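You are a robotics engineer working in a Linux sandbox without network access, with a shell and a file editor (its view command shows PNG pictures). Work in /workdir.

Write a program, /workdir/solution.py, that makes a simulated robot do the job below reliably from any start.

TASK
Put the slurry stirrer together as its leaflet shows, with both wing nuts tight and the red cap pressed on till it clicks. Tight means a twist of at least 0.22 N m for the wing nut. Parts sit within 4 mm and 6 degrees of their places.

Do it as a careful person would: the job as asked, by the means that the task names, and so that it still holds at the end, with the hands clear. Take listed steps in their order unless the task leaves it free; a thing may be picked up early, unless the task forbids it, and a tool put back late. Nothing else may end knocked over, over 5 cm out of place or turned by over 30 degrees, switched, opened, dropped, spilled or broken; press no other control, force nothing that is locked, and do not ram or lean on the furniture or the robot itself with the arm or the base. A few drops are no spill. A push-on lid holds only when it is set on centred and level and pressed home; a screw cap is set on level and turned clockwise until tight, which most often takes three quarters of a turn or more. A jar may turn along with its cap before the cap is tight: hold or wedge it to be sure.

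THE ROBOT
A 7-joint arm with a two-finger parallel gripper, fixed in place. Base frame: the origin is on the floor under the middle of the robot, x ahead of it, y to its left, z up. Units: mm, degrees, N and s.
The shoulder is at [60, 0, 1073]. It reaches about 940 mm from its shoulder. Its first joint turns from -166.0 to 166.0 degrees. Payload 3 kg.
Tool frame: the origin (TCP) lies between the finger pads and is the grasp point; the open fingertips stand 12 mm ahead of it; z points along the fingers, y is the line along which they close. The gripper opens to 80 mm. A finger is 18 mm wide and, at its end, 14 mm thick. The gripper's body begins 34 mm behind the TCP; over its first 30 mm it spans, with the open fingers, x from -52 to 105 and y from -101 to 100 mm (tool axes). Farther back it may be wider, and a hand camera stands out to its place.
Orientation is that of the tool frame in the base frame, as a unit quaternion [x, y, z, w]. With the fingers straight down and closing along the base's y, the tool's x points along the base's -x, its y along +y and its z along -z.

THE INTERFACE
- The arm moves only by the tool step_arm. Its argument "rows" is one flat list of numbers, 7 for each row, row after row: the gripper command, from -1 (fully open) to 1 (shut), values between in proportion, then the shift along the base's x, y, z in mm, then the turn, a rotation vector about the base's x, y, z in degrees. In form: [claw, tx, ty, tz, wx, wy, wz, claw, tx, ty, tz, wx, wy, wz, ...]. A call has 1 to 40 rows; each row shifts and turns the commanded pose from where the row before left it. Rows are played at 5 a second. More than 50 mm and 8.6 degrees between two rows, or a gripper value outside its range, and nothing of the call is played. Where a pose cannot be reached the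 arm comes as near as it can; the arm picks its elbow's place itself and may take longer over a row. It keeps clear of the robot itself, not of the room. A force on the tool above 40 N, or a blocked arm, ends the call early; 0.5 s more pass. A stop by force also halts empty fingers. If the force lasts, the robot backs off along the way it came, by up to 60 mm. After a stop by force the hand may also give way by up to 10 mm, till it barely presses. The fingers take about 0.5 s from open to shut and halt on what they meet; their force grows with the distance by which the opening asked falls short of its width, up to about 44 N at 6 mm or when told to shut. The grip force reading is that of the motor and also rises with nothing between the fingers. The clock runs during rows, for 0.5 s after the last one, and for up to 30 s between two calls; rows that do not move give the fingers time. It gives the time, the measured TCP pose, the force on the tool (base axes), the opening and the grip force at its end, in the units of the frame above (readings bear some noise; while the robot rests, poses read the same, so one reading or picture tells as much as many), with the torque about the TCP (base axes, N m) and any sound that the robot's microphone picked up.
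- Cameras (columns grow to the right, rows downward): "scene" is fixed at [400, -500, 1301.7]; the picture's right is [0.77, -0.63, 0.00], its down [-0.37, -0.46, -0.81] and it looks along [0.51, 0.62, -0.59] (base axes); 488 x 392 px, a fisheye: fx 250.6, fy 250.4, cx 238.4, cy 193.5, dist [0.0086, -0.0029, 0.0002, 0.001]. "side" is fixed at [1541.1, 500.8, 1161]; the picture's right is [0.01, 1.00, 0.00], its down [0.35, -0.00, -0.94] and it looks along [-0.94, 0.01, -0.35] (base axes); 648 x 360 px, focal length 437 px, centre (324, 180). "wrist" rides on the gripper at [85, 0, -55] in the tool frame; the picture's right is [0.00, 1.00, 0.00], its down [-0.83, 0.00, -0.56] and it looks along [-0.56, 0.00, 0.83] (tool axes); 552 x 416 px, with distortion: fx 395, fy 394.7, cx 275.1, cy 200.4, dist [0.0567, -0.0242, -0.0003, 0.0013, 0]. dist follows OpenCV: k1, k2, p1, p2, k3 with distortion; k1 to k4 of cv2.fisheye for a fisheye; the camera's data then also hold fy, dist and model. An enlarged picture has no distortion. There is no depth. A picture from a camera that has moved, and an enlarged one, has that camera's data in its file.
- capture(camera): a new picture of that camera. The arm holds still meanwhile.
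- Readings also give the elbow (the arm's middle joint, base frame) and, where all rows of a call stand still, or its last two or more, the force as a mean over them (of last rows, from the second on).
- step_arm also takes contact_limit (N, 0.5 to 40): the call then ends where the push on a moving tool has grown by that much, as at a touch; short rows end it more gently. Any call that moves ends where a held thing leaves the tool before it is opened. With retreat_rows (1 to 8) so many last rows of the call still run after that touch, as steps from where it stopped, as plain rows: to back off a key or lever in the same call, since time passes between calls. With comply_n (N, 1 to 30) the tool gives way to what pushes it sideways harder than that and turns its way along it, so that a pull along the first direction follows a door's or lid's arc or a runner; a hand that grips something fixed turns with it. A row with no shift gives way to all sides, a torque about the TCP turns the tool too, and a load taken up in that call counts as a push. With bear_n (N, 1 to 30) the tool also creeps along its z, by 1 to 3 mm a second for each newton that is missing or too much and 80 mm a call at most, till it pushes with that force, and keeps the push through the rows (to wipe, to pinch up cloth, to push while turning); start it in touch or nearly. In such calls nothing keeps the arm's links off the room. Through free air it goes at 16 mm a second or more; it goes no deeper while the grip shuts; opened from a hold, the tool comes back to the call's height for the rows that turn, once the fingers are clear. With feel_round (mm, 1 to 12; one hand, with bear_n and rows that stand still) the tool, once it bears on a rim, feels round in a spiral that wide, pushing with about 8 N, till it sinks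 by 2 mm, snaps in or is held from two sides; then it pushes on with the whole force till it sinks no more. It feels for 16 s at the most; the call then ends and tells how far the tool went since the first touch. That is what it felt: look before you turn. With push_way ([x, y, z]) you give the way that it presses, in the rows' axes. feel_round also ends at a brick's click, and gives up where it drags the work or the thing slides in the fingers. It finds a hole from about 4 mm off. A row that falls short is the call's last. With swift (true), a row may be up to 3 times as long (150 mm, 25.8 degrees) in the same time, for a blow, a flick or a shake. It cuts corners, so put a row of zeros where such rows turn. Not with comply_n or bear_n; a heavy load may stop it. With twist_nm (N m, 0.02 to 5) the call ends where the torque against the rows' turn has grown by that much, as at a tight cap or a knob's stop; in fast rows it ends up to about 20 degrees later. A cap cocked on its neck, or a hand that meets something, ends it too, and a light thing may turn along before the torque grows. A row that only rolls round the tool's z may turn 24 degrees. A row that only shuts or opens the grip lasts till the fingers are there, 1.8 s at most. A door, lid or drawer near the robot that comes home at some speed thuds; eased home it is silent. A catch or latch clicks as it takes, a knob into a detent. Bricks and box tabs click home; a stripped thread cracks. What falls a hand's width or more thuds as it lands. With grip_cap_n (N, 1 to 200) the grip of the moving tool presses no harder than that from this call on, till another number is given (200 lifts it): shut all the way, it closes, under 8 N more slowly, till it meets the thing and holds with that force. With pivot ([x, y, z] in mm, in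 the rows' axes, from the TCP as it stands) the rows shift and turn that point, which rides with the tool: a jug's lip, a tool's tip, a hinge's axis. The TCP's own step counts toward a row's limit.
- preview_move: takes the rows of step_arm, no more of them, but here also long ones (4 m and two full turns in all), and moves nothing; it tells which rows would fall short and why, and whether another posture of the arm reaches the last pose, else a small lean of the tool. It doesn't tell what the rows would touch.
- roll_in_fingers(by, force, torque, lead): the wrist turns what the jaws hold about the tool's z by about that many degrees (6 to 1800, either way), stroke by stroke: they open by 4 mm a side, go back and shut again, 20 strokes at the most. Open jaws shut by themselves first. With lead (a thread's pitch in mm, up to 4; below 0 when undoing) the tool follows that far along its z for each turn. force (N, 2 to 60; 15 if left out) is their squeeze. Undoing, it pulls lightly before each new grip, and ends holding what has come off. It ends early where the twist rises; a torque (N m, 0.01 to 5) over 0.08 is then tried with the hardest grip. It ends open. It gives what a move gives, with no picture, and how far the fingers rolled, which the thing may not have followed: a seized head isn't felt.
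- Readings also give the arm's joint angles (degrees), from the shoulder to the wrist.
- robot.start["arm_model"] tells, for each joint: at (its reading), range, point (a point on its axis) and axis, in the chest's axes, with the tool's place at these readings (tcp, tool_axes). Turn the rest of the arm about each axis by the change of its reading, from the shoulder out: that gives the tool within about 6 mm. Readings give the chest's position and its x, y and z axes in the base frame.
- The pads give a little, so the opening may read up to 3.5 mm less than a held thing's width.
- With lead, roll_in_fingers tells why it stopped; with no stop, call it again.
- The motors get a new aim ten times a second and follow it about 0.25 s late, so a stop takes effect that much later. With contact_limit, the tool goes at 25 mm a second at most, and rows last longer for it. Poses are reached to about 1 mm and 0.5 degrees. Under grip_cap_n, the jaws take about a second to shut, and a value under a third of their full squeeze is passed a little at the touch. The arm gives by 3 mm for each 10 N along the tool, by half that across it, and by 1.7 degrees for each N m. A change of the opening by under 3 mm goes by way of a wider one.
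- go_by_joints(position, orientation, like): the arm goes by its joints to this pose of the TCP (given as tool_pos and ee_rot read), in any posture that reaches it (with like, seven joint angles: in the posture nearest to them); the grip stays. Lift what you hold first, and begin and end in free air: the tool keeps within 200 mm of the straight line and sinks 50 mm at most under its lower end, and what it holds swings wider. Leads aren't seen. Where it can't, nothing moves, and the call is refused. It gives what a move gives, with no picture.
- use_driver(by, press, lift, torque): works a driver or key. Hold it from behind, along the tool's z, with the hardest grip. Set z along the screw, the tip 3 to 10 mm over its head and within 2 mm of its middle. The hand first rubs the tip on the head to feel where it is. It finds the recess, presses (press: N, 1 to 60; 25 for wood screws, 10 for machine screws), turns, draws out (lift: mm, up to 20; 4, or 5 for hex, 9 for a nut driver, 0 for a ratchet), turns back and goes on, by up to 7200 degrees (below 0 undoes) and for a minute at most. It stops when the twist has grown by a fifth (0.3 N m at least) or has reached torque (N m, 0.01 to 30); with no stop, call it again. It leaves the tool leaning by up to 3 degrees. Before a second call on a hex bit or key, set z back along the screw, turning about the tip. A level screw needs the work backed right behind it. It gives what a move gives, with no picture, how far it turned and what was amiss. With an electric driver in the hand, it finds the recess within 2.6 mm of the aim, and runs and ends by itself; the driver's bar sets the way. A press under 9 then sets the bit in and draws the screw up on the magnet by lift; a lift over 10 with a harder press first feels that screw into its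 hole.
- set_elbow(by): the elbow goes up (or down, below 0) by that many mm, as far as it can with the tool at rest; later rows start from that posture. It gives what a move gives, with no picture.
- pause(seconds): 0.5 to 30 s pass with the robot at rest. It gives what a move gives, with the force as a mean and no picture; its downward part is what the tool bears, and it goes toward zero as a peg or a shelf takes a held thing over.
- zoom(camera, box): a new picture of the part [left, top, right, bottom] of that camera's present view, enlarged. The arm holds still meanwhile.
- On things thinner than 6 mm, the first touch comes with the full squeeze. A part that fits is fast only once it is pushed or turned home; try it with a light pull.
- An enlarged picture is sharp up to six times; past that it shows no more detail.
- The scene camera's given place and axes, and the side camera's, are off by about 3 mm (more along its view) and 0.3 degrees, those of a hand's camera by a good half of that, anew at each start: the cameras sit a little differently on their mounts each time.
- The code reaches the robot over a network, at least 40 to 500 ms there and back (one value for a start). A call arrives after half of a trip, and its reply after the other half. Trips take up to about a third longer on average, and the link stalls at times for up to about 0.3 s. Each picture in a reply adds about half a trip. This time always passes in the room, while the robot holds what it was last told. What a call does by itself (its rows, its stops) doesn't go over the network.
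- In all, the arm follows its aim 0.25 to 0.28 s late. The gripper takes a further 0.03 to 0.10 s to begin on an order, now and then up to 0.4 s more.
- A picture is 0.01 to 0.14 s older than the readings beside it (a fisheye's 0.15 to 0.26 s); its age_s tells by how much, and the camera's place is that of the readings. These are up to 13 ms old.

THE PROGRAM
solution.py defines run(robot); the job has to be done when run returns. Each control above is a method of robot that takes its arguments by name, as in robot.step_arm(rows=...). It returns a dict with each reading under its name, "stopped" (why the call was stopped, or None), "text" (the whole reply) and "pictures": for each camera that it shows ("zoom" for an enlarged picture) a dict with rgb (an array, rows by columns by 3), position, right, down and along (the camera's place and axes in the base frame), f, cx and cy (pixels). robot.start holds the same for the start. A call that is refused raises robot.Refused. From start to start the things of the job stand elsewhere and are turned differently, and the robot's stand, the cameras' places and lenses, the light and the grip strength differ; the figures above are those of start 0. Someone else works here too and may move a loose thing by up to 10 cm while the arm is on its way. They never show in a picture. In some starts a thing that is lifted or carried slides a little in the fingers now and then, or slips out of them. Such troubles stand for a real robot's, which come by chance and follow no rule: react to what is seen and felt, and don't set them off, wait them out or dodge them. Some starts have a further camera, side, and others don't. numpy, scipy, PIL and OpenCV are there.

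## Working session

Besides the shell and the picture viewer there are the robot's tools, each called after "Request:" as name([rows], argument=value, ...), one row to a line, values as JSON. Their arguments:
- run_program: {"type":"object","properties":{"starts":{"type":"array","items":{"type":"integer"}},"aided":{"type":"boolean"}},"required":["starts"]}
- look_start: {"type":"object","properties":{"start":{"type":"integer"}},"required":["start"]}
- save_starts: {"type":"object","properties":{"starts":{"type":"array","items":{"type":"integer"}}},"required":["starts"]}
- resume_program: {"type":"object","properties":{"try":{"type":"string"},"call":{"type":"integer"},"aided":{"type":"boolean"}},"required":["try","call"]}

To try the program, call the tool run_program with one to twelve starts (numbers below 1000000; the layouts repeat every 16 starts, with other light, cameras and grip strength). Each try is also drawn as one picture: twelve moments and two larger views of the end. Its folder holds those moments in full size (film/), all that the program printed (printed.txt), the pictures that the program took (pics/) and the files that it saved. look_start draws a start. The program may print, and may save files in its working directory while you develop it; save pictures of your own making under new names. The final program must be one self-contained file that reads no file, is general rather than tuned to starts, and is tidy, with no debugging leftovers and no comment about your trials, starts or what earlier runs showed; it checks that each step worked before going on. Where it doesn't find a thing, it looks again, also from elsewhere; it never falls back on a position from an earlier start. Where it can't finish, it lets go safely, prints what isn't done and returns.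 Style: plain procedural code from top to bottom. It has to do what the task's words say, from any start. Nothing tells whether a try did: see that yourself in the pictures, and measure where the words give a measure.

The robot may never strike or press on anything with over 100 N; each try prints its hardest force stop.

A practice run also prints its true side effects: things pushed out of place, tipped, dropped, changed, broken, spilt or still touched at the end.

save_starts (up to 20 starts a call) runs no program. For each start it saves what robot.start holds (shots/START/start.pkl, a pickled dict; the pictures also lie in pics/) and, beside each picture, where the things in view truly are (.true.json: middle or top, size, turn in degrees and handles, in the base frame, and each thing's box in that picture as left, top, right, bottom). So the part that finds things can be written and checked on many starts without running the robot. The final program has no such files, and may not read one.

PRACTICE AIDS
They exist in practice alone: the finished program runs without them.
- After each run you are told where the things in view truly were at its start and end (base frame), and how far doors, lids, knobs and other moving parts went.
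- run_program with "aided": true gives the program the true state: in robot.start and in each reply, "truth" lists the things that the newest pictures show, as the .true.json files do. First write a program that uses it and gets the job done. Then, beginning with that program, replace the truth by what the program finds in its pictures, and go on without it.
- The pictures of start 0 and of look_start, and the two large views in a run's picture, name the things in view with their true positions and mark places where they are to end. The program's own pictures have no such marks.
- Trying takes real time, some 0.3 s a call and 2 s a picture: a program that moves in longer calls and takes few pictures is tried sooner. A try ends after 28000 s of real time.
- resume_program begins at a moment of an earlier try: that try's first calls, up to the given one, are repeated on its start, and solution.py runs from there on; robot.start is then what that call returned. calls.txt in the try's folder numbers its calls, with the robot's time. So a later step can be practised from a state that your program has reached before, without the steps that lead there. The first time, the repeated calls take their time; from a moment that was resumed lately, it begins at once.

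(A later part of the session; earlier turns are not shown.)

```bash
cd /workdir && cat dev/p3_fit.py dev/p4_arm.py
```

```text
# ---------------------------------------------------------------- fitting shapes to the edges in pictures


def make_view(picture, tool, jaws):
    """A picture made ready for fitting; tool is the pose of the hand that took it."""
    rgb = cv2.GaussianBlur(picture['rgb'].astype(np.float32), (0, 0), 0.9)
    tone = np.log(rgb + 0.25 * rgb.mean() + 3)
    slopes = [cv2.Sobel(tone, cv2.CV_32F, *order, scale=0.125) for order in ((1, 0), (0, 1))]
    return {'rgb': rgb, 'slopes': slopes, 'tool': tool, 'jaws': jaws, 'f': picture['f'],
            'centre': np.array([picture['cx'], picture['cy']]) - 0.5, 'size': np.array(rgb.shape[1::-1])}


def camera_of(view):
    return view['tool'] @ STATE['mount']


def pixels(view, points):
    """Where points given in the camera's frame show in the picture."""
    return view['centre'] + view['f'] * points[..., :2] / np.maximum(points[..., 2:], 5.0)


def sample(image, places):
    places = places.astype(np.float32)
    return cv2.remap(image, places[..., 0], places[..., 1], cv2.INTER_LINEAR, borderMode=cv2.BORDER_REPLICATE)


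def hidden(points, eye, model):
    """Which of the points a shape hides from the eye (all in the shape's frame)."""
    corners, normals = model['faces'][:, :4] - eye, model['faces'][:, 4]
    depth = (corners[:, 0] * normals).sum(1)
    corners, normals, depth = corners[depth < 0], normals[depth < 0], depth[depth < 0]
    rays = points - eye
    behind = rays @ normals.T < depth - 0.15
    for k in range(4):
        behind &= rays @ np.cross(corners[:, k], corners[:, (k + 1) % 4]).T <= 1e-6
    return behind.any(1)


def visible_edges(model, pose, view, spacing, screens=()):
    """Points along the edges that the view shows of a shape, and the edges' normals in the picture.

    pose is the shape's frame as the camera has it; screens are (shape, pose) that may stand in the way.
    """
    eye = inv(pose)[:3, 3]
    edges = model['edges']
    facing = np.einsum('nij,nj->ni', edges[:, 2:], eye - edges[:, 0]) > 0
    edges = edges[(facing[:, 0] != facing[:, 1]) | (model['crease'] & facing[:, 0])]
    ends = pixels(view, apply(pose, edges[:, :2]))
    run = ends[:, 1] - ends[:, 0]
    length = np.minimum(np.linalg.norm(run, axis=1), 3000) + 1e-9
    total = np.cumsum(length)
    marks = np.arange(spacing / 2, total[-1], spacing)
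    which = np.searchsorted(total, marks)
    share = ((total[which] - marks) / length[which])[:, None]
    points = edges[which, 0] * share + edges[which, 1] * (1 - share)
    normals = unit(run[which])[:, ::-1] * [1, -1]
    seen = apply(pose, points)
    places = pixels(view, seen)
    keep = (seen[:, 2] > 20) & (places > 4).all(1) & (places < view['size'] - 5).all(1)
    for shape, frame in [(model, pose), *screens]:
        back = inv(frame)
        keep[keep] = ~hidden(apply(back, seen[keep]), back[:3, 3], shape)
    return points[keep], normals[keep]


def edge_strength(view, places, normals):
    """From 0 to 1: how clear an edge with the given normal the picture has at each place."""
    dx, dy = (sample(slope, places) for slope in view['slopes'])
    nx, ny = normals[:, 0, None, None], normals[:, 1, None, None]
    across, along = np.linalg.norm(dx * nx + dy * ny, axis=-1), np.linalg.norm(dy * nx - dx * ny, axis=-1)
    excess = np.maximum(across - 1.5 * along, 0)
    return excess / (excess + 0.035)


def nearest_edges(view, places, normals, reach):
    """For each place, the offset along its normal to the likeliest edge in the picture, and that edge's strength."""
    steps = np.arange(-np.ceil(reach) - 1, np.ceil(reach) + 2)
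    strength = edge_strength(view, places[:, None] + steps[None, :, None] * normals[:, None], normals)
    before, here, after = strength[:, :-2], strength[:, 1:-1], strength[:, 2:]
    merit = np.where((here >= before) & (here > after), here, 0) * np.exp(-(steps[1:-1] / reach) ** 2)
    best = (np.arange(len(places)), merit.argmax(1))
    fine = 0.5 * (after[best] - before[best]) / np.maximum(2 * here[best] - before[best] - after[best], 1e-6)
    return steps[1:-1][best[1]] + np.clip(fine, -0.5, 0.5), np.where(merit[best] > 0, here[best], 0)


def fit(model, views, placed, spread, reaches, screens, values=None):
    """Adjusts parameters so that a shape's edges fall on those in the views.

    placed(parameters, view) gives the shape's frame as that view's camera has it, and spread tells how far each
    parameter may be from zero. Gives the parameters and the share of the shape's edges that were found.
    """
    spread, score = np.array(spread, float), 0.0
    values = np.zeros(len(spread)) if values is None else values
    for reach in reaches:
        slopes, misses, weights = [], [], []
        for view in views:
            pose = placed(values, view)
            points, normals = visible_edges(model, pose, view, 5, screens(view))
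            if len(points) < 5:
                continue
            places = pixels(view, apply(pose, points))
            miss, weight = nearest_edges(view, places, normals, reach)
            moved = [pixels(view, apply(placed(values + step, view), points)) for step in 1e-3 * np.eye(len(spread))]
            slopes.append(((np.array(moved) - places) * normals).sum(-1).T * 1e3)
            misses.append(miss)
            weights.append(weight)
        if not slopes:
            return values, 0.0
        slopes, misses, weights = np.concatenate(slopes), np.concatenate(misses), np.concatenate(weights)
        change = np.zeros(len(spread))
        for tolerance in (0.6 * reach, 0.35 * reach, 0.25 * reach):
            trust = 0.2 * weights ** 2 / (1 + ((misses - slopes @ change) / tolerance) ** 2) / max(tolerance, 0.7) ** 2
            change = np.linalg.solve((slopes.T * trust) @ slopes + np.diag(spread ** -2),
                                     slopes.T @ (trust * misses) - values * spread ** -2)
        values = values + change
        score = float(np.mean(weights * np.exp(-((misses - slopes @ change) / 1.5) ** 2)))
    return values, score


def screens_of(view, but=()):
    """The shapes that may hide things in a view, with their frames as its camera has them."""
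    poses = dict(STATE['poses'])
    if STATE['held']:
        poses[STATE['held']] = view['tool'] @ STATE['grip']
    shapes = [(KIT[name]['model'], pose) for name, pose in poses.items() if name not in but]
    shapes.append((fingers(round(view['jaws'])), view['tool']))
    return [(shape, inv(camera_of(view)) @ pose) for shape, pose in shapes]


def refine(model, pose, views, spread, but, axes=np.eye(4), first_reach=20):
    """Fits a shape near a pose, shifting and turning it along the given axes; gives the pose and the fit's score."""
    middle = axes.copy()
    middle[:3, 3] = apply(pose, model['points'].mean(0))
    local = inv(middle) @ pose
    reaches = [reach for reach in (40, 28, 20, 14, 10, 7, 5, 4, 3, 2) if reach <= first_reach]
    values, score = fit(model, views, lambda six, view: inv(camera_of(view)) @ middle @ nudge(six) @ local,
                        spread, reaches, lambda view: screens_of(view, but))
    return middle @ nudge(values) @ local, score


# ---------------------------------------------------------------- the hand's shape, and the room it needs

DOWN, EMPTY, UPPER_ARM, FOREARM = turn(y=180), 1.5, 327, 393
MOUNT = shift(85, 0, -55) @ turn(y=-34.2) @ turn(z=90)
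PALM = np.concatenate([surface([block(-20, 20, -101, 101, -60, -34), block(-26, 26, -101, 101, -100, -60),
                                block(-53, -22, -17, 17, -86, -47),
                                fin([(26, -102), (90, -88), (110, -71), (96, -50), (72, -65), (26, -88)], 28, 0)], 5),
                       surface([lathe([(0, -270), (55, -270), (55, -100), (0, -100)], sides=24)], 12)])
KNUCKLE = surface([lathe([(0, -65), (45, -48), (65, 0), (45, 48), (0, 65)], sides=16)], 15)
CELL, CELLS, MARGINS = 2.0, 1200, (2, 5, 9, 15, 25, 45)


@functools.cache
def fingers(width):
    solids = [block(-9, 9, 0, 14, -6, 12), fin([(7, -6), (12, -34), (27, -34), (27, -22), (16, -6)], 22, 90)]
    solids = [apply(shift(y=width / 2), solid) for solid in solids]
    return build(solids + [apply(turn(z=180), solid) for solid in solids], 4)


def knuckle(tool):
    """Where the arm's sixth joint is for a pose of the hand."""
    axis = tool[:3, 2]
    wrist = tool[:3, 3] - 207 * axis
    reach = wrist - SHOULDER
    return wrist - 88 * unit(reach - axis * (reach @ axis))


def body(tool):
    return np.concatenate([apply(tool, PALM), KNUCKLE + knuckle(tool)])


def cells(points):
    return tuple(np.clip(points[:, :2] / CELL + CELLS / 2, 0, CELLS - 1).astype(int).T)


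def middles(indices):
    """The points on the board's level in the middle of the given cells."""
    return np.insert((np.add(indices, 0.5) - CELLS / 2) * CELL, 2, STATE['floor'], axis=-1)


def relief(points, margins=MARGINS):
    """Height maps over the given points, grown by each of the margins."""
    heights = np.zeros((CELLS, CELLS), np.float32)
    np.maximum.at(heights, cells(points), points[:, 2])
    discs = [cv2.getStructuringElement(cv2.MORPH_ELLIPSE, (2 * round(m / CELL) + 1,) * 2) for m in margins]
    return {margin: cv2.dilate(heights, disc) + margin for margin, disc in zip(margins, discs)}


def clearance(points, maps):
    """The widest margin by which all the points stay over a relief; 0 if they touch it."""
    where = cells(points)
    return max((margin for margin, heights in maps.items() if (points[:, 2] > heights[where]).all()), default=0)


def obstacles(without=None, offset=0):
    """The relief of all that stands on the table."""
    known = [apply(pose, KIT[name]['model']['points']) for name, pose in STATE['poses'].items() if name != without]
    return relief(np.concatenate([STATE['clutter'] + offset, *known]))


def roll(tool):
    """How far the last joint is from the middle of its range."""
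    return attitude(tool)[2] - bearing(tool[:3, 3] - SHOULDER) - 45


def attitude(tool):
    """The hand's lean (about x and y) and its heading, counted so that the last joint needn't pass its stop."""
    lean = unit(np.array([tool[1, 2], -tool[0, 2], 0])) * angle(-UP, tool[:3, 2])
    middle = bearing(tool[:3, 3] - SHOULDER) + 45 + STATE['overrun']
    return np.array([lean[0], lean[1], middle + wrap(bearing(-(turn(*-lean) @ tool)[:3, 0]) - middle)])


def strain(tool):
    """From 0 for an easy pose to 1 and more at the ends of the arm's reach and of its wrist's bend and roll."""
    reach = knuckle(tool) - SHOULDER
    stretch, outward = np.linalg.norm(reach), unit(reach * [1, 1, 0])
    corner = np.arccos(np.clip((stretch ** 2 + FOREARM ** 2 - UPPER_ARM ** 2) / (2 * stretch * FOREARM), -1, 1))
    bend = np.degrees(np.arcsin(reach[2] / stretch) - corner - np.arctan2(tool[2, 2], tool[:3, 2] @ outward))
    return max(0, (stretch - 660) / 58, (300 - stretch) / 70, (20 - bend) / 28, (abs(roll(tool)) - 110) / 72) ** 2


# ---------------------------------------------------------------- moving and looking


def note(reply):
    """Keeps a reply's readings. The hand's pose is corrected by what the camera's pose last told of it."""
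    reading = shift(*reply['tool_pos'])
    reading[:3, :3] = Rotation.from_quat(reply['ee_rot']).as_matrix()
    tool = turn(*STATE['bias'][3:]) @ reading
    tool[:3, 3] = reading[:3, 3] + STATE['bias'][:3]
    STATE.update(reply=reply, tool=tool, overrun=0, heard=STATE['heard'] + reply['text'].partition('heard')[2])
    if abs(roll(tool)) > 160:
        STATE['overrun'] = 25 * np.sign(-45 - reply['joint angles'][6])
    return reply


def difference(goal, pose):
    return np.r_[goal[:3, 3] - pose[:3, 3], rotvec(goal @ inv(pose))]


def play(steps, **limits):
    """Plays steps (shift and turn) with the present grip; gives the last reply."""
    for first in range(0, len(steps), 40):
        rows = [float(number) for step in steps[first:first + 40] for number in (STATE['claw'], *step)]
        reply = note(STATE['robot'].step_arm(rows=rows, **limits))
        if reply['stopped'] or 'heard' in reply['text']: print('   >', reply['stopped'], '|', reply['text'].partition('heard')[2][:60].split('\n')[0], reply['ft_force'], reply['grip_width'])  # DEV
        if STATE['held'] and reply['grip_width'] < EMPTY:
            STATE['held'] = None
            raise Trouble('it slipped out of the fingers')
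        if reply['stopped']:
            break
    return STATE['reply']


def between(start, goal, stride=45, sweep=8):
    """Poses from start to goal, at most stride mm and sweep degrees apart."""
    first, change = attitude(start), attitude(goal) - attitude(start)
    way = goal[:3, 3] - start[:3, 3]
    count = 1 + int(max(np.linalg.norm(way) / stride, (np.linalg.norm(change[:2]) + abs(change[2])) / sweep))
    return [shift(*(start[:3, 3] + way * s)) @ turn(*(first + change * s)[:2]) @ turn(z=first[2] + change[2] * s) @ DOWN
            for s in np.linspace(0, 1, count + 1)]


def steps_through(poses, stride=45, sweep=8):
    path = [pose for start, goal in zip(poses, poses[1:]) for pose in between(start, goal, stride, sweep)[1:]]
    return [difference(after, before) for before, after in zip(poses[:1] + path, path)]


def move(*goals):
    """Goes through free air by way of the given poses."""
    if play(steps_through([STATE['tool'], *goals]) + [STILL])['stopped']:
        raise Trouble('a move was cut short: ' + STATE['reply']['stopped'])


def settle(goal, within=0.4):
    """Comes to a pose as exactly as the arm can."""
    for _ in range(4):
        if np.abs(difference(goal, STATE['tool'])).max() < within:
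            break
        move(goal)


def feel_to(goal, limit=5):
    """Goes straight to a pose, or until something is touched; gives how far over that pose the hand then is."""
    play(steps_through([STATE['tool'], goal], stride=4), contact_limit=limit)
    return STATE['tool'][2, 3] - goal[2, 3]


def unwind():
    """Brings the shoulder joint back in line with the hand, high over the table, if it has drifted round."""
    joints, azimuth = STATE['reply']['joint angles'], bearing(apply(STATE['tool'], -207 * UP) - SHOULDER)
    if abs(joints[0] - azimuth) > 55:
        move(shift(z=max(0, STATE['floor'] + 340 - STATE['tool'][2, 3])) @ STATE['tool'])
        with contextlib.suppress(STATE['robot'].Refused):
            note(STATE['robot'].go_by_joints(position=STATE['reply']['tool_pos'], orientation=STATE['reply']['ee_rot'],
                                             like=[azimuth, 10, 0, joints[3], 0, joints[5], -45 - roll(STATE['tool'])]))
        print('unwound', joints, STATE['reply']['joint angles'])  # DEV


def crossing(route, maps):
    """The hand's pose and those of a route, raised to the lowest level at which the hand and its load pass clear."""
    route, load = [STATE['tool'], *route], [fingers(round(STATE['reply']['grip_width']))['points']]
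    if STATE['held']:
        load.append(apply(STATE['grip'], KIT[STATE['held']]['model']['points'][::3]))
    for height in max(route[0][2, 3], route[-1][2, 3]) + np.arange(0, 400, 15):
        raised = [shift(z=height - pose[2, 3]) @ pose for pose in route]
        swept = ((points, margin) for ends in zip(raised, raised[1:]) for pose in between(*ends, stride=15)
                 for points, margin in ((body(pose), 15), (apply(pose, np.concatenate(load)), 9)))
        if all(points[:, 2].min() > STATE['floor'] + 35 and clearance(points, maps) >= margin for points, margin in swept):
            break
    return raised


def lower_to(goal, limit, slack):
    """Feels its way down to a pose, with a second and firmer try if it is stopped more than slack short of it."""
    if all(feel_to(goal, force) > slack for force in (limit, limit + 5)):
        raise Trouble('the hand met something on its way down')


def travel(goal):
    """Goes up, across and down to a pose, no higher than what stands in the way calls for."""
    unwind()
    raised = crossing([goal], obstacles())
    if goal[2, 3] > STATE['floor'] + 250 or raised[-1][2, 3] < goal[2, 3] + 1:
        move(*raised, goal)
    else:
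        move(*raised)
        lower_to(goal, 7, 5)


def in_reach(*goals):
    """Whether the arm can go down to each of the poses in turn."""
    route = [STATE['tool']] + [shift(z=rise) @ goal for goal in goals for rise in (120, 0, 120)]
    rows = [float(number) for step in steps_through(route[:-1], 150, 30) for number in (STATE['claw'], *step)]
    with contextlib.suppress(STATE['robot'].Refused):
        text = STATE['robot'].preview_move(rows=rows)['text']
        if 'short' in text: print('   preview', [attitude(goal).round() for goal in goals], len(rows) // 7, text[:150])  # DEV
        return 'short' not in text
    print('   preview refused')  # DEV
    return False


def jaws(width=None, squeeze=200):
    """Opens the jaws to a width, or shuts them with no more than the given force."""
    STATE['claw'] = 1.0 if width is None else 1 - min(width, 80) / 40
    return play([STILL], grip_cap_n=squeeze)['grip_width']


def look(points=None, margin=10):
    """A view from the hand's camera, enlarged round the given points if there are any."""
    lens = STATE['robot'].start['pictures']['wrist']
    size = np.array(lens['rgb'].shape[1::-1])
    low, high = np.zeros(2), size
    if points is not None:
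        seen = apply(inv(STATE['tool'] @ STATE['mount']), points)
        places = np.clip(seen[:, :2] / np.maximum(seen[:, 2:], 10) * lens['f'] + [lens['cx'], lens['cy']], 0, size)
        span = np.ptp(places, axis=0) + 2 * margin * lens['f'] / max(seen[:, 2].mean(), 30)
        half = size / 2 * np.clip((span / size).max(), 1 / 6, 1)
        middle = np.clip((places.min(0) + places.max(0)) / 2, half, size - half)
        low, high = middle - half, middle + half
    picture = STATE['robot'].zoom(camera='wrist', box=[round(edge) for edge in (*low, *high)])['pictures']['zoom']
    camera = shift(*picture['position'])
    camera[:3, :3] = Rotation.from_matrix(np.c_[picture['right'], picture['down'], picture['along']]).as_matrix()
    STATE['bias'] += difference(camera @ inv(MOUNT), STATE['tool'])
    width = note(STATE['reply'])['grip_width']
    return make_view(picture, STATE['tool'], width)


def screened(target, camera, maps):
    """Whether something in the relief stands between the camera and a target."""
    ray = camera[:3, 3] - target
    return clearance(target + np.arange(30, np.linalg.norm(ray), 3)[:, None] * unit(ray), maps) < 5


def go_and_face(target, distance, sight=-UP, lowest=0, other=None):
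    """Takes the camera to where it faces the target from that distance, as nearly along sight as reach and room allow.

    The hand stays over lowest, and the line of sight differs clearly from other. Tells whether there is such a pose.
    """
    maps, now, options = obstacles(), attitude(STATE['tool']), []
    for heading in range(0, 360, 15):
        for pitch in (50, 34, 22, 10, 0, -12, -22):
            tool = turn(z=heading) @ DOWN @ turn(y=pitch)
            camera = tool @ MOUNT
            tool = shift(*(target - camera[:3, 2] * distance - camera[:3, 3])) @ tool
            cost = angle(camera[:3, 2], sight) + 50 * strain(tool) + 0.05 * abs(attitude(tool)[2] - now[2])
            if strain(tool) < 0.8 and abs(roll(tool)) < 150 and (other is None or angle(camera[:3, 2], other) > 20):
                options.append((cost + 0.2 * abs(pitch) + 25 * screened(target, tool @ MOUNT, maps), tool))
    for _, tool in sorted(options, key=lambda option: option[0]):
        points = np.concatenate([body(tool), apply(tool, fingers(80)['points'])])
        if points[:, 2].min() > lowest and clearance(points, maps) >= 25:
            travel(tool)
            if STATE['claw'] > -1 and not STATE['held']:
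                jaws(80)
            return True
    return False
```

```bash
cd /workdir && cat dev/p5_find.py; cat dev/off.py dev/x_run.py dev/x_log.py dev/x_drop.py dev/mk.sh dev/tr.sh dev/ev.sh
```

```text
# ---------------------------------------------------------------- finding things

TABLE_GUESS, HEADROOM = 750, 290
PLYWOOD, BOARD, WORKTOP = np.array([1.16, 1.06, 0.78]), (42, 10, 0.15, 0.55), (28, 32, 0.2, 1)


def covered(view, shapes):
    """Where the shapes show in a view."""
    mask = np.zeros(view['rgb'].shape[:2], np.uint8)
    for shape, frame in shapes:
        for face in pixels(view, apply(frame, shape['faces'][:, :4])):
            cv2.fillConvexPoly(mask, face.astype(np.int32), 1)
    return cv2.dilate(mask, np.ones((7, 7))) > 0


def coloured(view, middle, leeway, least, most):
    """Where a view has a hue near the given one, and a saturation from least to most."""
    hue, saturation, value = cv2.split(cv2.cvtColor(np.float32(view['rgb'] * STATE['gains'] / 255), cv2.COLOR_RGB2HSV))
    bright = value > (0.1 if least else 0.25)
    return (abs(wrap(hue - middle)) <= leeway) & (saturation >= least) & (saturation <= most) & bright


def on_level(view, places, height):
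    """The points at a height that show at the given places of a view."""
    camera = camera_of(view)
    rays = np.insert((places - view['centre']) / view['f'], 2, 1, axis=-1) @ camera[:3, :3].T
    return camera[:3, 3] + rays * (height - camera[2, 3]) / np.minimum(rays[..., 2:], -0.05)


def radius_of(model):
    return np.linalg.norm(np.ptp(model['points'], axis=0)) / 2


def likely_spots(name, views):
    """The spots of the table where the views show a patch of a part's colour and size, the likeliest first."""
    found = []
    for view in views:
        scale = view['f'] / (camera_of(view)[2, 3] - STATE['floor'])
        size, thinnest = radius_of(KIT[name]['model']) * scale, max(round(KIT[name]['thinnest'] * scale), 1)
        mask = np.uint8(coloured(view, *KIT[name]['colour']) & ~covered(view, screens_of(view)))
        mask = cv2.morphologyEx(mask, cv2.MORPH_OPEN, np.ones((thinnest, thinnest)))
        _, labels, boxes, _ = cv2.connectedComponentsWithStats(mask)
        alone = mask * (boxes[:, 2:4].max(1) < 3.5 * size)[labels]
        merit = np.max([cv2.GaussianBlur(patches, (0, 0), 0.4 * size) - 1.5 * cv2.GaussianBlur(patches, (0, 0), size)
                        for patches in np.float32([0.4 * mask, alone])], axis=0)
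        merit *= cv2.GaussianBlur(np.float32(coloured(view, *WORKTOP)), (0, 0), 1.2 * size) ** 2
        for row, column in np.argwhere((merit > 0.002) & (merit == cv2.dilate(merit, np.ones((int(size),) * 2)))):
            found.append((merit[row, column], on_level(view, np.array([column, row]), STATE['floor'] + 10)))
    if 'stand' in STATE['poses']:
        found = [(merit / (1 + (np.linalg.norm(spot - STATE['poses']['stand'][:3, 3]) / 450) ** 6), spot)
                 for merit, spot in found]
    spots = []
    for _, spot in sorted(found, key=lambda item: -item[0]):
        if all(np.linalg.norm(spot - other) > 0.8 * radius_of(KIT[name]['model']) for other in spots):
            spots.append(spot)
    return spots


def laid(model, up):
    """The pose in which a shape rests on the level z = 0, its middle over the origin, with up pointing upward."""
    points = apply(swing(up, UP), model['points'])
    return shift(*-(points.min(0) + points.max(0))[:2] / 2, -points[:, 2].min()) @ swing(up, UP)


def slide_to_match(name, model, starts, view):
    """Slides each pose over the picture to where its edges and colour fit best; gives the poses, the best first."""
    camera, grid = camera_of(view), np.dstack(np.meshgrid(*(np.arange(count) for count in view['size'])))
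    maps = [edge_strength(view, grid, turn(z=heading)[None, :2, 0]) for heading in np.arange(0, 180, 22.5)]
    maps = [cv2.dilate(strength, np.ones((7, 7))) for strength in maps] + [coloured(view, *KIT[name]['colour'])]
    maps = np.pad([cv2.blur(np.float32(layer), (7, 7))[::4, ::4] for layer in maps], ((0, 0), (35, 35), (35, 35)))
    windows = np.lib.stride_tricks.sliding_window_view(maps, (71, 71), (1, 2))
    inside, found = model['points'][::len(model['points']) // 100 + 1], []
    for pose in starts:
        points, normals = visible_edges(model, inv(camera) @ pose, view, 10)
        if len(points) > 10:
            places = np.clip(pixels(view, apply(inv(camera) @ pose, np.r_[points, inside])), 0, view['size'] - 3)
            columns, rows = (places / 4 + 0.5).astype(int).T
            bins = np.round(np.degrees(np.arctan2(normals[:, 1], normals[:, 0])) / 22.5).astype(int) % 8
            scores = windows[np.r_[bins, [8] * len(inside)], rows, columns]
            scores = scores[:len(points)].mean(0) + 0.3 * scores[len(points):].mean(0)
            slide = 4 * (np.array(np.unravel_index(scores.argmax(), scores.shape))[::-1] - 35)
            middle = apply(inv(camera) @ pose, points.mean(0))
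            found.append((scores.max(), shift(*camera[:3, :2] @ slide * middle[2] / view['f']) @ pose))
    return [pose for _, pose in sorted(found, key=lambda item: -item[0])]


def looks_right(name, pose, view):
    """Whether a view shows a part's colours at a pose.

    The cap has a dark hole in its base alone. The grey crank has a dark knob, and lies on something coloured.
    """
    frame, match = inv(camera_of(view)) @ pose, coloured(view, *KIT[name]['colour'])
    shown, hub, knob = (covered(view, [(shape, frame)]) for shape in (KIT[name]['model'], HUB, KNOB))
    if not shown.any() or match[shown].mean() < KIT[name]['share']:
        return False
    if name == 'cap' and abs(pose[2, 2]) > 0.7:
        rings = lathe([(radius, 18 if pose[2, 2] > 0 else 0) for radius in (2, 6)])
        inner, outer = sample(view['rgb'], pixels(view, apply(frame, rings))).sum(2)
        return (np.percentile(inner, 25) < 0.7 * np.median(outer)) == (pose[2, 2] < 0)
    if name == 'crank':
        around = (cv2.dilate(np.uint8(shown), np.ones((41, 41))) > 0) & ~shown
        return (hub.any() and knob.any() and coloured(view, 0, 180, 0.2, 1)[around].mean() > 0.6
                and np.median(view['rgb'][knob]) < 0.62 * np.percentile(view['rgb'][hub], 80))
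    return True


def first_guesses(name, model, spot, view):
    """The poses of a part near a spot that one view makes likely, the best first."""
    tries = []
    for (up, period), height in itertools.product(KIT[name]['rests'], KIT[name].get('heights', [0])):
        headings = range(0, period, 6 if radius_of(model) < 100 else 3)
        place, rest = shift(*spot[:2], STATE['floor'] + height - 3), laid(model, up)
        starts = [place @ turn(z=heading) @ rest for heading in headings]
        tries += [refine(model, pose, [view], (8, 8, 40 if name == 'stand' else 5, 10, 10, 10), [name])
                  for pose in slide_to_match(name, model, starts, view)[:3]]
    return [pose for pose, score in sorted(tries, key=lambda item: -item[1])
            if score > 0.25 and looks_right(name, pose, view)][:4]


def best_fit(name, model, poses, views):
    """The pose that fits several views best, searched from the given ones by raising and tipping; and its score."""
    best, merit = None, -1
    for _ in range(4):
        tries = [refine(model, pose, views, (8, 8, 40 if name == 'stand' else 10, 10, 10, 10), [name]) for pose in poses]
        pose, score = max(tries, key=lambda item: item[1] + 0.02 * item[0][2, 2])
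        if score < merit + 0.02:
            break
        best, merit = pose, score
        poses = [shift(*unit((camera_of(views[0]) - pose)[:3, 3]) * rise) @ pose for rise in (-10, -5, 5, 10)]
        poses += [pose @ turn(*way * 7) for way in level(0, 90, 180, 270)]
    return best, merit


def examine(name, model, spot):
    """Looks at a spot from two sides; gives the score and the pose of the best fit of a part there."""
    lowest = STATE['floor'] + HEADROOM
    if not go_and_face(spot, 410, lowest=lowest):
        return 0, None
    views = [look([spot], 1.3 * radius_of(model) + 20)]
    poses = first_guesses(name, model, spot, views[0])
    if not poses:
        return 0, None
    points = apply(poses[0], model['points'])
    if go_and_face(points.mean(0), 420, lowest=lowest, other=camera_of(views[0])[:3, 2]):
        views.append(look(points, 15))
    pose, score = best_fit(name, model, poses, views)
    print(name, 'score', score, 'colour', looks_right(name, pose, views[0]), 'tilt', round(angle(pose[:3, 2], UP)))  # DEV
    return score * looks_right(name, pose, views[0]), pose


def find(name, spots):
    """Looks for a part at one spot after another, until it is beyond doubt; tells whether it was found."""
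    solids = KIT[name]['model']['solids']
    if name == 'stand':
        solids = solids + [apply(seat, solid) for part, seat in STATE['seats'].items()
                           for solid in KIT[part]['model']['solids']]
    model, best = build(solids), (0.36, None)
    for spot in spots[:8]:
        best = max(best, examine(name, model, spot), key=lambda item: item[0])
        print('find', name, spot, best[0])  # DEV
        if best[0] > 0.45:
            break
    if best[1] is not None:
        STATE['poses'][name] = best[1]
    return best[1] is not None


def edge_points(views):
    """Points over the table on whatever shows an edge or a pattern in three views, the known parts aside."""
    first, size = camera_of(views[0]), tuple(views[0]['size'])
    lens = np.c_[np.diag([views[0]['f']] * 2 + [1])[:, :2], [*views[0]['centre'], 1]]
    patterns = []
    for view in views:
        pattern = np.dstack([layer for slope in view['slopes'] for layer in (slope.mean(2), slope[..., 0] - slope[..., 2])])
        pattern[covered(view, screens_of(view))] = 0
        patterns.append(pattern / (np.linalg.norm(pattern, axis=2, keepdims=True) + 0.03))
    bulk = cv2.blur(np.abs(patterns[0]).sum(2), (7, 7)) + 1e-6
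    nearness, costs = np.linspace(1 / 900, 1 / 180, 130), []
    for near in nearness:
        misfit = 0
        for view, pattern in zip(views[1:], patterns[1:]):
            offset = inv(camera_of(view)) @ first
            mapping = lens @ (offset[:3, :3] + np.outer(offset[:3, 3], UP * near)) @ np.linalg.inv(lens)
            moved = cv2.warpPerspective(pattern, mapping, size, flags=cv2.INTER_LINEAR | cv2.WARP_INVERSE_MAP)
            misfit = misfit + cv2.absdiff(moved, patterns[0])
        costs.append(cv2.blur(cv2.transform(misfit, np.ones((1, 4))), (7, 7)) / (2 * bulk))
    costs = np.array(costs)
    best = np.clip(costs.argmin(0), 1, len(nearness) - 2)
    before, here, after = (np.take_along_axis(costs, best[None] + k, 0)[0] for k in (-1, 0, 1))
    rival = np.where(abs(np.arange(len(nearness))[:, None, None] - best) > 4, costs, 9).min(0)
    fine = best + np.clip(0.5 * (before - after) / np.maximum(before + after - 2 * here, 1e-6), -0.5, 0.5)
    rows, columns = np.nonzero((here < 0.7) & (here < 0.8 * rival) & (bulk > 0.3))
    depth = 1 / np.interp(fine[rows, columns], np.arange(len(nearness)), nearness)
    points = apply(first, np.c_[columns, rows, np.ones(len(rows))] @ np.linalg.inv(lens).T * depth[:, None])
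    contrast = np.linalg.norm(np.dstack(views[0]['slopes']), axis=2)
    sharp = (contrast > 0.7 * cv2.dilate(contrast, np.ones((7, 7))))[rows, columns]
    high = points[:, 2] > STATE['floor'] + 18
    gaps = cKDTree(points[high]).query(points[high & sharp], [25, 700], distance_upper_bound=40)[0]
    return points[high & sharp][(gaps < [6, 40]).all(1)]


def map_board(views):
    """Maps how far each cell of the table lies inside the plywood board's outline, taken a little wide."""
    grid = middles(np.dstack(np.mgrid[:CELLS, :CELLS]))
    votes = np.zeros((CELLS, CELLS), np.float32)
    for view in views:
        vote = np.float32(np.where(coloured(view, *BOARD), 1, -1) * ~covered(view, screens_of(view)))
        votes += cv2.remap(vote, np.float32(pixels(view, apply(inv(camera_of(view)), grid))), None, cv2.INTER_NEAREST)
    plywood = cv2.morphologyEx(np.uint8(votes > 0), cv2.MORPH_OPEN, np.ones((7, 7)))
    patches = cv2.findContours(plywood, cv2.RETR_EXTERNAL, cv2.CHAIN_APPROX_SIMPLE)[0]
    if patches:
        middle, size, heading = cv2.minAreaRect(max(patches, key=cv2.contourArea))
        outline = cv2.boxPoints((middle, np.add(size, 4), heading)).round().astype(np.int32)
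        STATE['board'] = CELL * cv2.distanceTransform(cv2.fillConvexPoly(0 * plywood, outline, 1), cv2.DIST_L2, 5)


def overview(target, sight=-UP):
    """Gives three wide views round a target, taken a hand's width apart."""
    if not go_and_face(target, 520, sight, STATE['floor'] + HEADROOM):
        return []
    station, views = STATE['tool'], [look()]
    for way in camera_of(views[0])[:3, :2].T:
        move(shift(*way * 55 * np.sign(way @ (SHOULDER - station[:3, 3]))) @ station)
        views.append(look())
    return views


def find_stand():
    """Finds the stand in the present view, or else by looking round the robot; the parts on it go with it."""
    before = STATE['poses'].get('stand')
    for name in ['stand', *STATE['seats']]:
        STATE['poses'].pop(name, None)
    start = bearing(STATE['tool'][:3, 3] - SHOULDER)
    if not find('stand', likely_spots('stand', [look()])):
        for change in (0, -35, 35, -70, 70, -105, 105):
            target = apply(turn(z=np.clip(start + change, -140, 140)), [650, 0, STATE['floor']])
            go_and_face(target, 560, lowest=STATE['floor'] + HEADROOM)
            if find('stand', likely_spots('stand', [look()])):
                break
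        else:
            raise Trouble('the stand is nowhere to be seen')
    found = STATE['poses']['stand']
    away = found[:3, 3] - SHOULDER if before is None else before[:3, 1]
    put_stand(shift(*found[:3, 3]) @ turn(z=bearing(found[:3, 0] * np.sign(found[:3, 1] @ away))))


def put_stand(pose):
    STATE['floor'] = pose[2, 3]
    STATE['poses'].update({name: pose @ seat for name, seat in STATE['seats'].items()}, stand=pose)


def calibrate():
    """Measures how the camera sits on the hand, and its colour cast, from views of the stand from all sides."""
    stand, views = STATE['poses']['stand'], []
    for heading, slant, distance in ((-80, 30, 300), (0, 52, 260), (80, 30, 300), (170, 20, 280), (30, 0, 230)):
        sight = apply(turn(z=bearing(stand[:3, 3] - SHOULDER) + heading) @ turn(y=-slant), -UP)
        if go_and_face(apply(stand, 50 * UP), distance, sight):
            views += [look(apply(stand, STAND['points']))]
            views += [look(apply(stand, [[x, 0, 90], [x, 0, STUD_TOP]]), 15) for x in (-POST_X, POST_X)]
    def placed(values, view):
        return inv(view['tool'] @ MOUNT @ nudge(values[6:])) @ stand @ nudge(values)
    values = None
    for chosen in (views[::3], views[::3], views, views):
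        values, score = fit(STAND, chosen, placed, (5, 5, 5, 0.01, 0.01, 3, 3, 3, 4, 0.3, 0.3, 0.3),
                            (25, 18, 12, 8, 5, 4, 3, 2), lambda view: screens_of(view, ['stand']), values)
    print('calibrated', values, score)  # DEV
    if score < 0.3:
        raise Trouble('the stand was not where it had been seen')
    STATE['mount'] = MOUNT @ nudge(values[6:])
    put_stand(stand @ nudge(values))


def balance(view):
    """Takes the colour cast from the plywood round the stand."""
    rim = apply(STATE['poses']['stand'], [[x, y, 0] for x in range(-120, 121, 8) for y in (-100, -90, 85)])
    colour = np.median(sample(view['rgb'], pixels(view, apply(inv(camera_of(view)), rim))[None])[0], axis=0)
    STATE['gains'] = np.clip(PLYWOOD * colour.mean() / (colour + 1), 0.8, 1.25)


def survey(names):
    """Finds the named parts, looking from elsewhere for any that are missed, and maps what else stands about."""
    stand, triples = STATE['poses']['stand'], []
    for name in names:
        STATE['poses'].pop(name, None)
    for slant, places in (((0, 0, -1), ((-120, -80), (-390, -80), (130, -80), (380, -80))),
                          ((0, 0.5, -1), ((250, 60), (0, -220), (-250, 60))),
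                          ((0, -0.3, -1), ((-330, -180), (0, 180), (380, -180)))):
        round_ = [overview(apply(stand, [x, y, 0]), stand[:3, :3] @ slant) for x, y in places]
        triples += [views for views in round_ if views]
        if triples and STATE['gains'] is NEUTRAL:
            balance(triples[0][0])
        names = [name for name in names if not find(name, likely_spots(name, sum(round_, [])))]
        if not names:
            break
    map_board(sum(triples, []))
    STATE['clutter'] = np.concatenate([np.zeros((0, 3)), *map(edge_points, triples)])
"""Offline helpers: load(n) -> data with views."""
import pickle,sys,time,os
sys.path.insert(0,'/workdir')
for f in ('p1_geom','p2_kit','p3_fit','p4_arm','p5_find','p6_plan'):
    if os.path.exists(f'/workdir/dev/{f}.py'): exec(compile(open(f'/workdir/dev/{f}.py').read(),f,'exec'))
np.set_printoptions(suppress=True,precision=2,linewidth=200)
STATE.update(tried=[],overrun=0,mount=MOUNT,held=None,poses={},clutter=np.zeros((0,3)),bias=np.zeros(6))
def view_of(e):
    p=dict(e['pic']); p['rgb']=cv2.imdecode(e['png'],1)
    c=shift(*p['position']); c[:3,:3]=Rotation.from_matrix(np.c_[p['right'],p['down'],p['along']]).as_matrix()
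    v=make_view(p,c@inv(MOUNT),e['jaws']); v['raw']=p['rgb']; v['tag']=e['tag']; return v
def load(n): return pickle.load(open(f'/workdir/data/{n}.pkl','rb'))
def sheet(ims,cols,out,scale=1):
    ims=[cv2.resize(np.ascontiguousarray(i).astype(np.uint8),None,fx=scale,fy=scale,interpolation=cv2.INTER_AREA) for i in ims]
    h=max(i.shape[0] for i in ims); w=max(i.shape[1] for i in ims); rows=-(-len(ims)//cols)
    M=np.zeros((rows*h,cols*w,3),np.uint8)
    for k,i in enumerate(ims):
        if i.ndim==2: i=np.dstack([i]*3)
        M[k//cols*h:k//cols*h+i.shape[0],k%cols*w:k%cols*w+i.shape[1]]=i
    cv2.imwrite('/workdir/v/'+out,M[...,::-1])
def draw(v,model,pose,im=None,col=(0,255,255)):
    im=v['raw'].copy() if im is None else im
    P=inv(camera_of(v))@pose; pts,_=visible_edges(model,P,v,4)
    for u in pixels(v,apply(P,pts)): cv2.circle(im,(int(round(u[0])),int(round(u[1]))),1,col,-1)
    return im
def label(im,t): cv2.putText(im,t,(4,30),0,1.0,(255,255,0),2); return im
def restore(e):
    STATE.update({k:(dict(v) if isinstance(v,dict) else v) for k,v in e['state'].items()})
def run_data(r): return pickle.load(open(f'/workdir/runs/{r}/data.pkl','rb'))
def snap(d,n):
    import zlib
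    STATE.update(pickle.loads(zlib.decompress(d['snap'][n]))); STATE['board']=np.float32(STATE['board'])
def clmap(out='cl.png'):
    S=STATE['poses']['stand']; C=apply(inv(S),STATE['clutter']); im=np.zeros((600,1200,3),np.uint8)
    B=apply(inv(S),middles(np.argwhere((STATE['board']>0)&(STATE['board']<3))))
    for q in B: cv2.circle(im,(int(500+q[0]),int(280-q[1])),0,(90,90,90),-1)
    for q in C[np.argsort(C[:,2])]:
        cv2.circle(im,(int(500+q[0]),int(280-q[1])),1,tuple(int(c) for c in cv2.applyColorMap(np.uint8([[np.clip(q[2]*1.2,0,255)]]),cv2.COLORMAP_JET)[0,0]),-1)
    for k,p in STATE['poses'].items():
        for q in apply(inv(S)@p,KIT[k]['model']['points'][::7]): cv2.circle(im,(int(500+q[0]),int(280-q[1])),0,(255,255,255),-1)
    cv2.imwrite('/workdir/v/'+out,im)

_run=run
def run(robot):
    try: _run(Logged(robot))
    finally:
        for t in STATE.get('reply',{}).get('truth') or []: print(t)
        dump()

# ---- development logging
import zlib, base64, pickle, sys, time as _time, builtins
np.set_printoptions(suppress=True,precision=2,linewidth=200)
LOG=[]; SEEN={}; CAP_CALLS=1400; JOINTS=[]
SNAP={}
def print(*a):
    if str(a[0]).startswith(('DONE','The ')) or (len(a)>1 and isinstance(a[1],str) and a[1]=='hold'): SNAP[STATE['robot'].n]=pickle.dumps({k:(np.float16(v) if k=='board' else v) for k,v in STATE.items() if k not in('robot','reply')})
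    with open('out.txt','a') as f: f.write('%4d %4.0f '%(getattr(STATE.get('robot'),'n',0),STATE.get('reply',{}).get('time_s',0))+' '.join(('%.2f'%x if isinstance(x,(float,np.floating)) else str(x)) for x in a)+'\n')
class Logged:
    def __init__(s,robot):
        s.robot=robot; s.start=robot.start; s.n=0
        if 'wrist' not in (s.start.get('pictures') or {}): s.start=dict(s.start,pictures=robot.capture(camera='wrist')['pictures'])
    def __getattr__(s,n):
        if n!='Refused': s.n+=1
        if s.n>CAP_CALLS: raise RuntimeError('dev: too many calls')
        return getattr(s.robot,n)
    def step_arm(s,**k):
        if s.n>CAP_CALLS: raise RuntimeError('dev: too many calls')
        s.n+=1; r=s.robot.step_arm(**k); JOINTS.append((s.n,r['time_s'],r['tool_pos'],r['joint angles'],r['elbow'],r['grip_width'],STATE['held'])); return r
    def zoom(s,**k):
        s.n+=1; r=s.robot.zoom(**k); p=r['pictures']['zoom']
        for t in r.get('truth') or []: SEEN[(t['name'],round(t['centre'][0]/15),round(t['centre'][1]/15))]=t
        f=sys._getframe(1); names=[]
        while f and len(names)<6: names.append(f.f_code.co_name); f=f.f_back
        LOG.append(dict(tag=tuple(n for n in names[1:] if not n.startswith('<')),png=cv2.imencode('.jpg',p['rgb'],[cv2.IMWRITE_JPEG_QUALITY,97,cv2.IMWRITE_JPEG_SAMPLING_FACTOR,cv2.IMWRITE_JPEG_SAMPLING_FACTOR_444])[1],pic={a:b for a,b in p.items() if a!='rgb'},jaws=STATE['reply']['grip_width'],t=STATE['reply']['time_s'],truth=r.get('truth'),
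            state={k:(dict(STATE[k]) if isinstance(STATE.get(k),dict) else STATE.get(k)) for k in ('poses','seats','held','grip','mount','floor','gains')},n=s.n))
        return r
def dump():
    pickle.dump(dict(snap={k:zlib.compress(v) for k,v in SNAP.items()},joints=JOINTS,log=LOG,seen=list(SEEN.values()),state={k:v for k,v in STATE.items() if k not in('robot','reply')}),open('data.pkl','wb'))

# ---- development only: lets go of parts at random, to exercise the recovery
import random
DROP={'left':None,'last':None,'done':{}}
_step=Logged.step_arm
def _dropping(s,**k):
    name=STATE['held']
    if name!=DROP['last']:
        DROP.update(last=name,left=None)
        if name and random.random()<DROP_P.get(name,0) and DROP['done'].get(name,0)<2: DROP['left']=random.randint(1,DROP_ROWS.get(name,45))
    n=len(k['rows'])//7
    if name and DROP['left'] is not None and 'contact_limit' not in k and 'pivot' not in k and n>2:
        if DROP['left']>=n: DROP['left']-=n
        else:
            n=min(max(DROP['left'],1),33); DROP['left']=None; DROP['done'][name]=DROP['done'].get(name,0)+1
            r=np.reshape(k['rows'],(-1,7)).copy(); w=1-(STATE['reply']['grip_width']+8)/40
            r=np.r_[r[:n+1],np.zeros((6,7))]; r[n:n+4,0]=w; r[n+4:,0]=1
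            out=_step(s,rows=[float(x) for x in r.ravel()]); print('FORCED DROP',name,apply(inv(STATE['poses']['stand']),out['tool_pos']).round(),out['grip_width']); return out
    return _step(s,**k)
Logged.step_arm=_dropping
DROP_P={'bowl':0.4,'paddle':0.5,'bar':0.4,'first nut':0.4,'second nut':0.4,'crank':0.5,'cap':0.5}
DROP_ROWS={'bowl':14,'paddle':20,'bar':18,'crank':30,'cap':30,'first nut':35,'second nut':35}
#!/bin/sh
# builds solution.py for development: dev/mk.sh [extra files]
cd /workdir; cat dev/p1_geom.py dev/p2_kit.py dev/p3_fit.py dev/p4_arm.py dev/p5_find.py $(ls dev/p6_*.py dev/p7_*.py 2>/dev/null) dev/x_log.py "$@" > solution.py; python3 -c "exec(open('solution.py').read())"
#!/bin/sh
# troubles only
/workdir/dev/ev.sh $1 ${2:-0} ${3:-9999} | grep -v "DONE\|tighten\|held thing left\|slipped out\| insert \| base \|snap\|cap pressed" | sed 's/ nut / /; s/ cost / c/; s/ tilt 0$//' | cut -c1-${4:-125}
#!/bin/sh
# events only: run, first call, last call
/workdir/dev/ls.sh $1 ${2:-0} ${3:-9999} 165 | grep -v "before the grasp.*score 0.[4-9]\| reached, off\| lifted \| in hand .*score 0.[4-9]\| insert \[0. 0.\] short -\?[012]\.\| unwound\| grasp width\|staging\|crank colour\|calibrated\|inspected.*score 0.[4-9]\|: touch|" | sed 's/ doubt 0//; s/\.00//g; s/\. / /g; s/\.\]/]/g'
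```

```bash
cd /workdir && cat dev/t_plan.py | head -60; ls runs | tail -30; cat dev/mkres.py
```

```text
exec(open('/workdir/dev/off.py').read())
in_reach=lambda *g: True
unwind=lambda: None
NOM={'bowl':shift(z=11.8),'paddle':shift(z=15.5),'bar':shift(z=97),'first nut':shift(-102,0,111),'second nut':shift(102,0,111),'crank':shift(z=114),'cap':shift(z=129.5)}
_p=print
def print(*a): _p('   ',*[('%.0f'%x if isinstance(x,float) else x) for x in a],end='')
def setup(n):
    st=pickle.load(open(f'/workdir/data/s/{n}.pkl','rb'))['state']; STATE.update(st); STATE['failed']=[]
    P=STATE['poses']
    if n==3: P['bar']=P['stand']@shift(0,-150)@turn(z=2)
    map_board([view_of(e) for e in pickle.load(open(f'/workdir/data/s/{n}.pkl','rb'))['log'] if e['tag'][0]=='overview'])
    return P,P['stand']
if __name__=='__main__':
  for n in map(int,sys.argv[1:]):
    P,S=setup(n); _p('==',n)
    for name in [k for k in ORDER if k in P]:
        for k in range(3):
            t=time.time()
            try: choose_hold(name)
            except Trouble as e: _p('    ',name,'TROUBLE',e); break
            _p(' %.1fs'%(time.time()-t))
            g=STATE['goal']
            if g[2,3]>S[2,3]+30 or name in('bowl','paddle') and np.linalg.norm(g[:2,3]-S[:2,3])<9: break
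            P[name]=g if angle(g[:3,2],UP)>45 else shift(*g[:2,3],S[2,3])@swing(g[:3,2],UP)@shift(*-g[:3,3])@g
        P[name]=S@NOM[name]
021_start46
022_start42
023_start32
024_start32
025_start32
025_start33
025_start37
025_start42
026_start32
026_start33
026_start37
026_start42
027_start34
027_start36
027_start38
027_start40
028_start34
029_start44
029_start45
029_start47
029_start48
029_start49
029_start56
030_start56
031_start64
031_start66
031_start67
031_start68
031_start70
031_start71
# mkres.py RUN CALL : builds a solution.py that goes on from a snapshot (DONE / trouble / hold) of an earlier dev run
import pickle,sys,base64,os,zlib
d=pickle.load(open(f'/workdir/runs/{sys.argv[1]}/data.pkl','rb')); print(sorted(d['snap']))
blob=base64.b64encode(d['snap'][int(sys.argv[2])]).decode(); troubled=len(sys.argv)>3
open('/tmp/x_res.py','w').write(f'''
def run(robot):
    STATE['tried']=[]; STATE.update(pickle.loads(zlib.decompress(base64.b64decode({blob!r})))); STATE['board']=np.float32(STATE['board'])
    STATE['robot']=Logged(robot); note(robot.start); first={troubled}
    try:
        for name in ORDER:
            if name not in STATE['seats']:
                def step(troubled):
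                    nonlocal first
                    troubled,first=troubled or first,False
                    return fit_part(name,troubled)
                persist(step, name)
    except Trouble as t: print('Stopping',t)
    finally: dump()
''')
os.system('/workdir/dev/mk.sh /tmp/x_res.py')
```

```bash
cd /workdir && dev/tr.sh 031_start68 | head -60; dev/tr.sh 031_start67 | head -30
```

```text
 84 155 bowl hold 7.60 [0 0 52] c12.75 pick [0 0 -0] place [-0 0 90] at [-0 -0 12]
 96 188 FORCED DROP bowl [-17 -2 198] 0
 96 195 > None | : thud [-0.7, -1.2, -0.1] 0
 106 206 bowl hold 7.60 [0 0 52] c14.63 pick [6 6 -11] place [-0 0 90] at [-0 -0 12]
 137 263 paddle hold 12 [-1 0 94] c37.61 pick [5 -13 210] place [-19 -11 120] at [1 -1 15]
 169 325 bar hold 38 [-91 0 15] c53.82 pick [-5 -6 137] place [-5 -5 135] at [-0 -0 97]
 199 381 first hold 42 [0 -0 21] c22.44 pick [1 -0 193] place [-0 0 195] at [-102 -0 118]
 246 468 first hold 42 [3 8 20] c111.68 pick [-11 28 201] place [-16 -47 161] at [163 -145 2] tilt 10
 261 526 first set down; c44.31 lowest -0.45
 269 537 first hold 42 [-0 -0 21] c13.45 pick [-1 1 0] place [-0 -0 195] at [-102 -0 118]
 274 560 first before the grasp [-0.15 0.34 -0.01 -0.1 -0 0.39] score 0.02
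 274 560 The first nut: it is no longer where it was.
 312 616 first hold 42 [0 -0 21] c13.45 pick [-0 0 190] place [-0 0 195] at [-102 -0 118]
 427 830 second hold 18 [-0 -0 15] c30.97 pick [0 -0 140] place [-0 0 165] at [102 -0 118]
 542 1041 crank hold 21.80 [-0 0 14] c21.24 pick [8 -8 -7] place [-0 0 135] at [-1 -2 115]
 553 1072 crank in hand [-0.45 0.38 -0.31 -0.07 -0.17 -0.39] score 0.38
 554 1072 FORCED DROP crank [223 26 140] 0.10
 592 1133 crank hold 21.80 [3 -0 3] c211.58 doubt 6 pick [0 -3 179] place [2 -3 209] at [233 57 19] tilt 153
 602 1183 FORCED DROP crank [225 26 63] 0
 640 1245 crank hold 21.80 [4 0 4] c183.99 doubt 3 pick [-2 -19 -4] place [-19 33 30] at [224 -93 13] tilt 97
 654 1313 crank set down; c138.42 lowest 2.10
 662 1326 crank hold 21.80 [4 0 4] c168.39 doubt 3 pick [9 -16 30] place [-19 33 30] at [224 -93 13] tilt 97
 679 1394 crank set down; cinf lowest 6.60
 687 1407 crank hold 21.80 [4 0 3] c168.97 doubt 3 pick [10 -16 30] place [-19 33 30] at [224 -93 13] tilt 97
 701 1474 crank set down; cinf lowest 5.69
 709 1488 crank hold 21.80 [4 0 4] c168.74 doubt 3 pick [9 -16 32] place [-19 33 30] at [224 -93 13] tilt 97
 723 1561 crank set down; c139.02 lowest 3.12
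 731 1572 crank hold 21.80 [4 0 4] c168.30 doubt 3 pick [9 -16 30] place [-19 33 30] at [224 -93 13] tilt 97
 745 1639 crank set down; cinf lowest 6.32
 753 1652 crank hold 21.80 [4 0 4] c168.50 doubt 3 pick [9 -16 30] place [-19 33 30] at [224 -93 13] tilt 97
 767 1719 crank set down; cinf lowest 6.10
 775 1732 crank hold 21.80 [4 0 4] c168.67 doubt 3 pick [10 -16 29] place [-19 33 30] at [224 -93 13] tilt 97
 789 1799 crank set down; cinf lowest 5.98
 797 1812 crank hold 21.80 [5 0 3] c169.62 doubt 3 pick [10 -16 29] place [-19 33 30] at [224 -93 13] tilt 97
 814 1883 crank set down; cinf lowest 5.09
 822 1896 crank hold 21.80 [4 0 4] c168.95 doubt 3 pick [10 -16 28] place [-19 33 30] at [224 -93 13] tilt 97
 836 1964 crank set down; cinf lowest 5.85
 844 1976 crank hold 21.80 [4 0 4] c169.06 doubt 3 pick [9 -16 29] place [-19 33 30] at [224 -93 13] tilt 97
 858 2044 crank set down; cinf lowest 7.03
 866 2057 crank hold 21.80 [4 0 4] c169.21 doubt 3 pick [10 -16 29] place [-19 33 30] at [224 -93 13] tilt 97
 882 2126 crank set down; cinf lowest 6.49
 890 2139 crank hold 21.80 [5 0 3] c170.59 doubt 3 pick [11 -15 31] place [-19 33 30] at [224 -93 13] tilt 97
 904 2207 crank set down; cinf lowest 6.20
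 912 2221 crank hold 21.80 [5 0 3] c170.81 doubt 3 pick [11 -15 33] place [-19 33 30] at [224 -93 13] tilt 97
 928 2290 crank set down; cinf lowest 5.95
 936 2304 crank hold 21.80 [4 0 4] c169.71 doubt 3 pick [9 -16 32] place [-19 33 30] at [224 -93 13] tilt 97
 950 2371 crank set down; cinf lowest 6.22
 958 2385 crank hold 21.80 [4 0 4] c169.81 doubt 3 pick [9 -16 30] place [-19 33 30] at [224 -93 13] tilt 97
 973 2454 crank set down; cinf lowest 5.86
 981 2467 crank hold 21.80 [4 0 4] c173.18 doubt 3 pick [9 -16 31] place [-19 33 30] at [224 -93 13] tilt 97
 997 2538 crank set down; cinf lowest 5.87
1005 2551 crank hold 21.80 [4 0 4] c173.36 doubt 3 pick [9 -16 31] place [-19 33 30] at [224 -93 13] tilt 97
1019 2621 crank set down; cinf lowest 6.82
1027 2634 crank hold 21.80 [5 0 3] c179.83 doubt 3 pick [10 -16 30] place [-19 33 30] at [224 -93 13] tilt 97
1041 2704 crank set down; cinf lowest 5.22
1048 2717 Stopping: the crank could not be dealt with.
1052 2722 Not done: crank, cap
 88 138 bowl hold 7.60 [-0 -0 52] c11.60 pick [0 -0 90] place [0 -0 15] at [0 -0 12]
 100 172 FORCED DROP bowl [-133 1 198] 0
 199 325 The bowl: it is nowhere to be seen.
 299 496 The bowl: it is nowhere to be seen.
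 393 655 The bowl: it is nowhere to be seen.
 491 825 The bowl: it is nowhere to be seen.
 491 825 Stopping: the bowl could not be dealt with.
 495 846 Not done: bowl, paddle, bar, first nut, second nut, crank, cap
```

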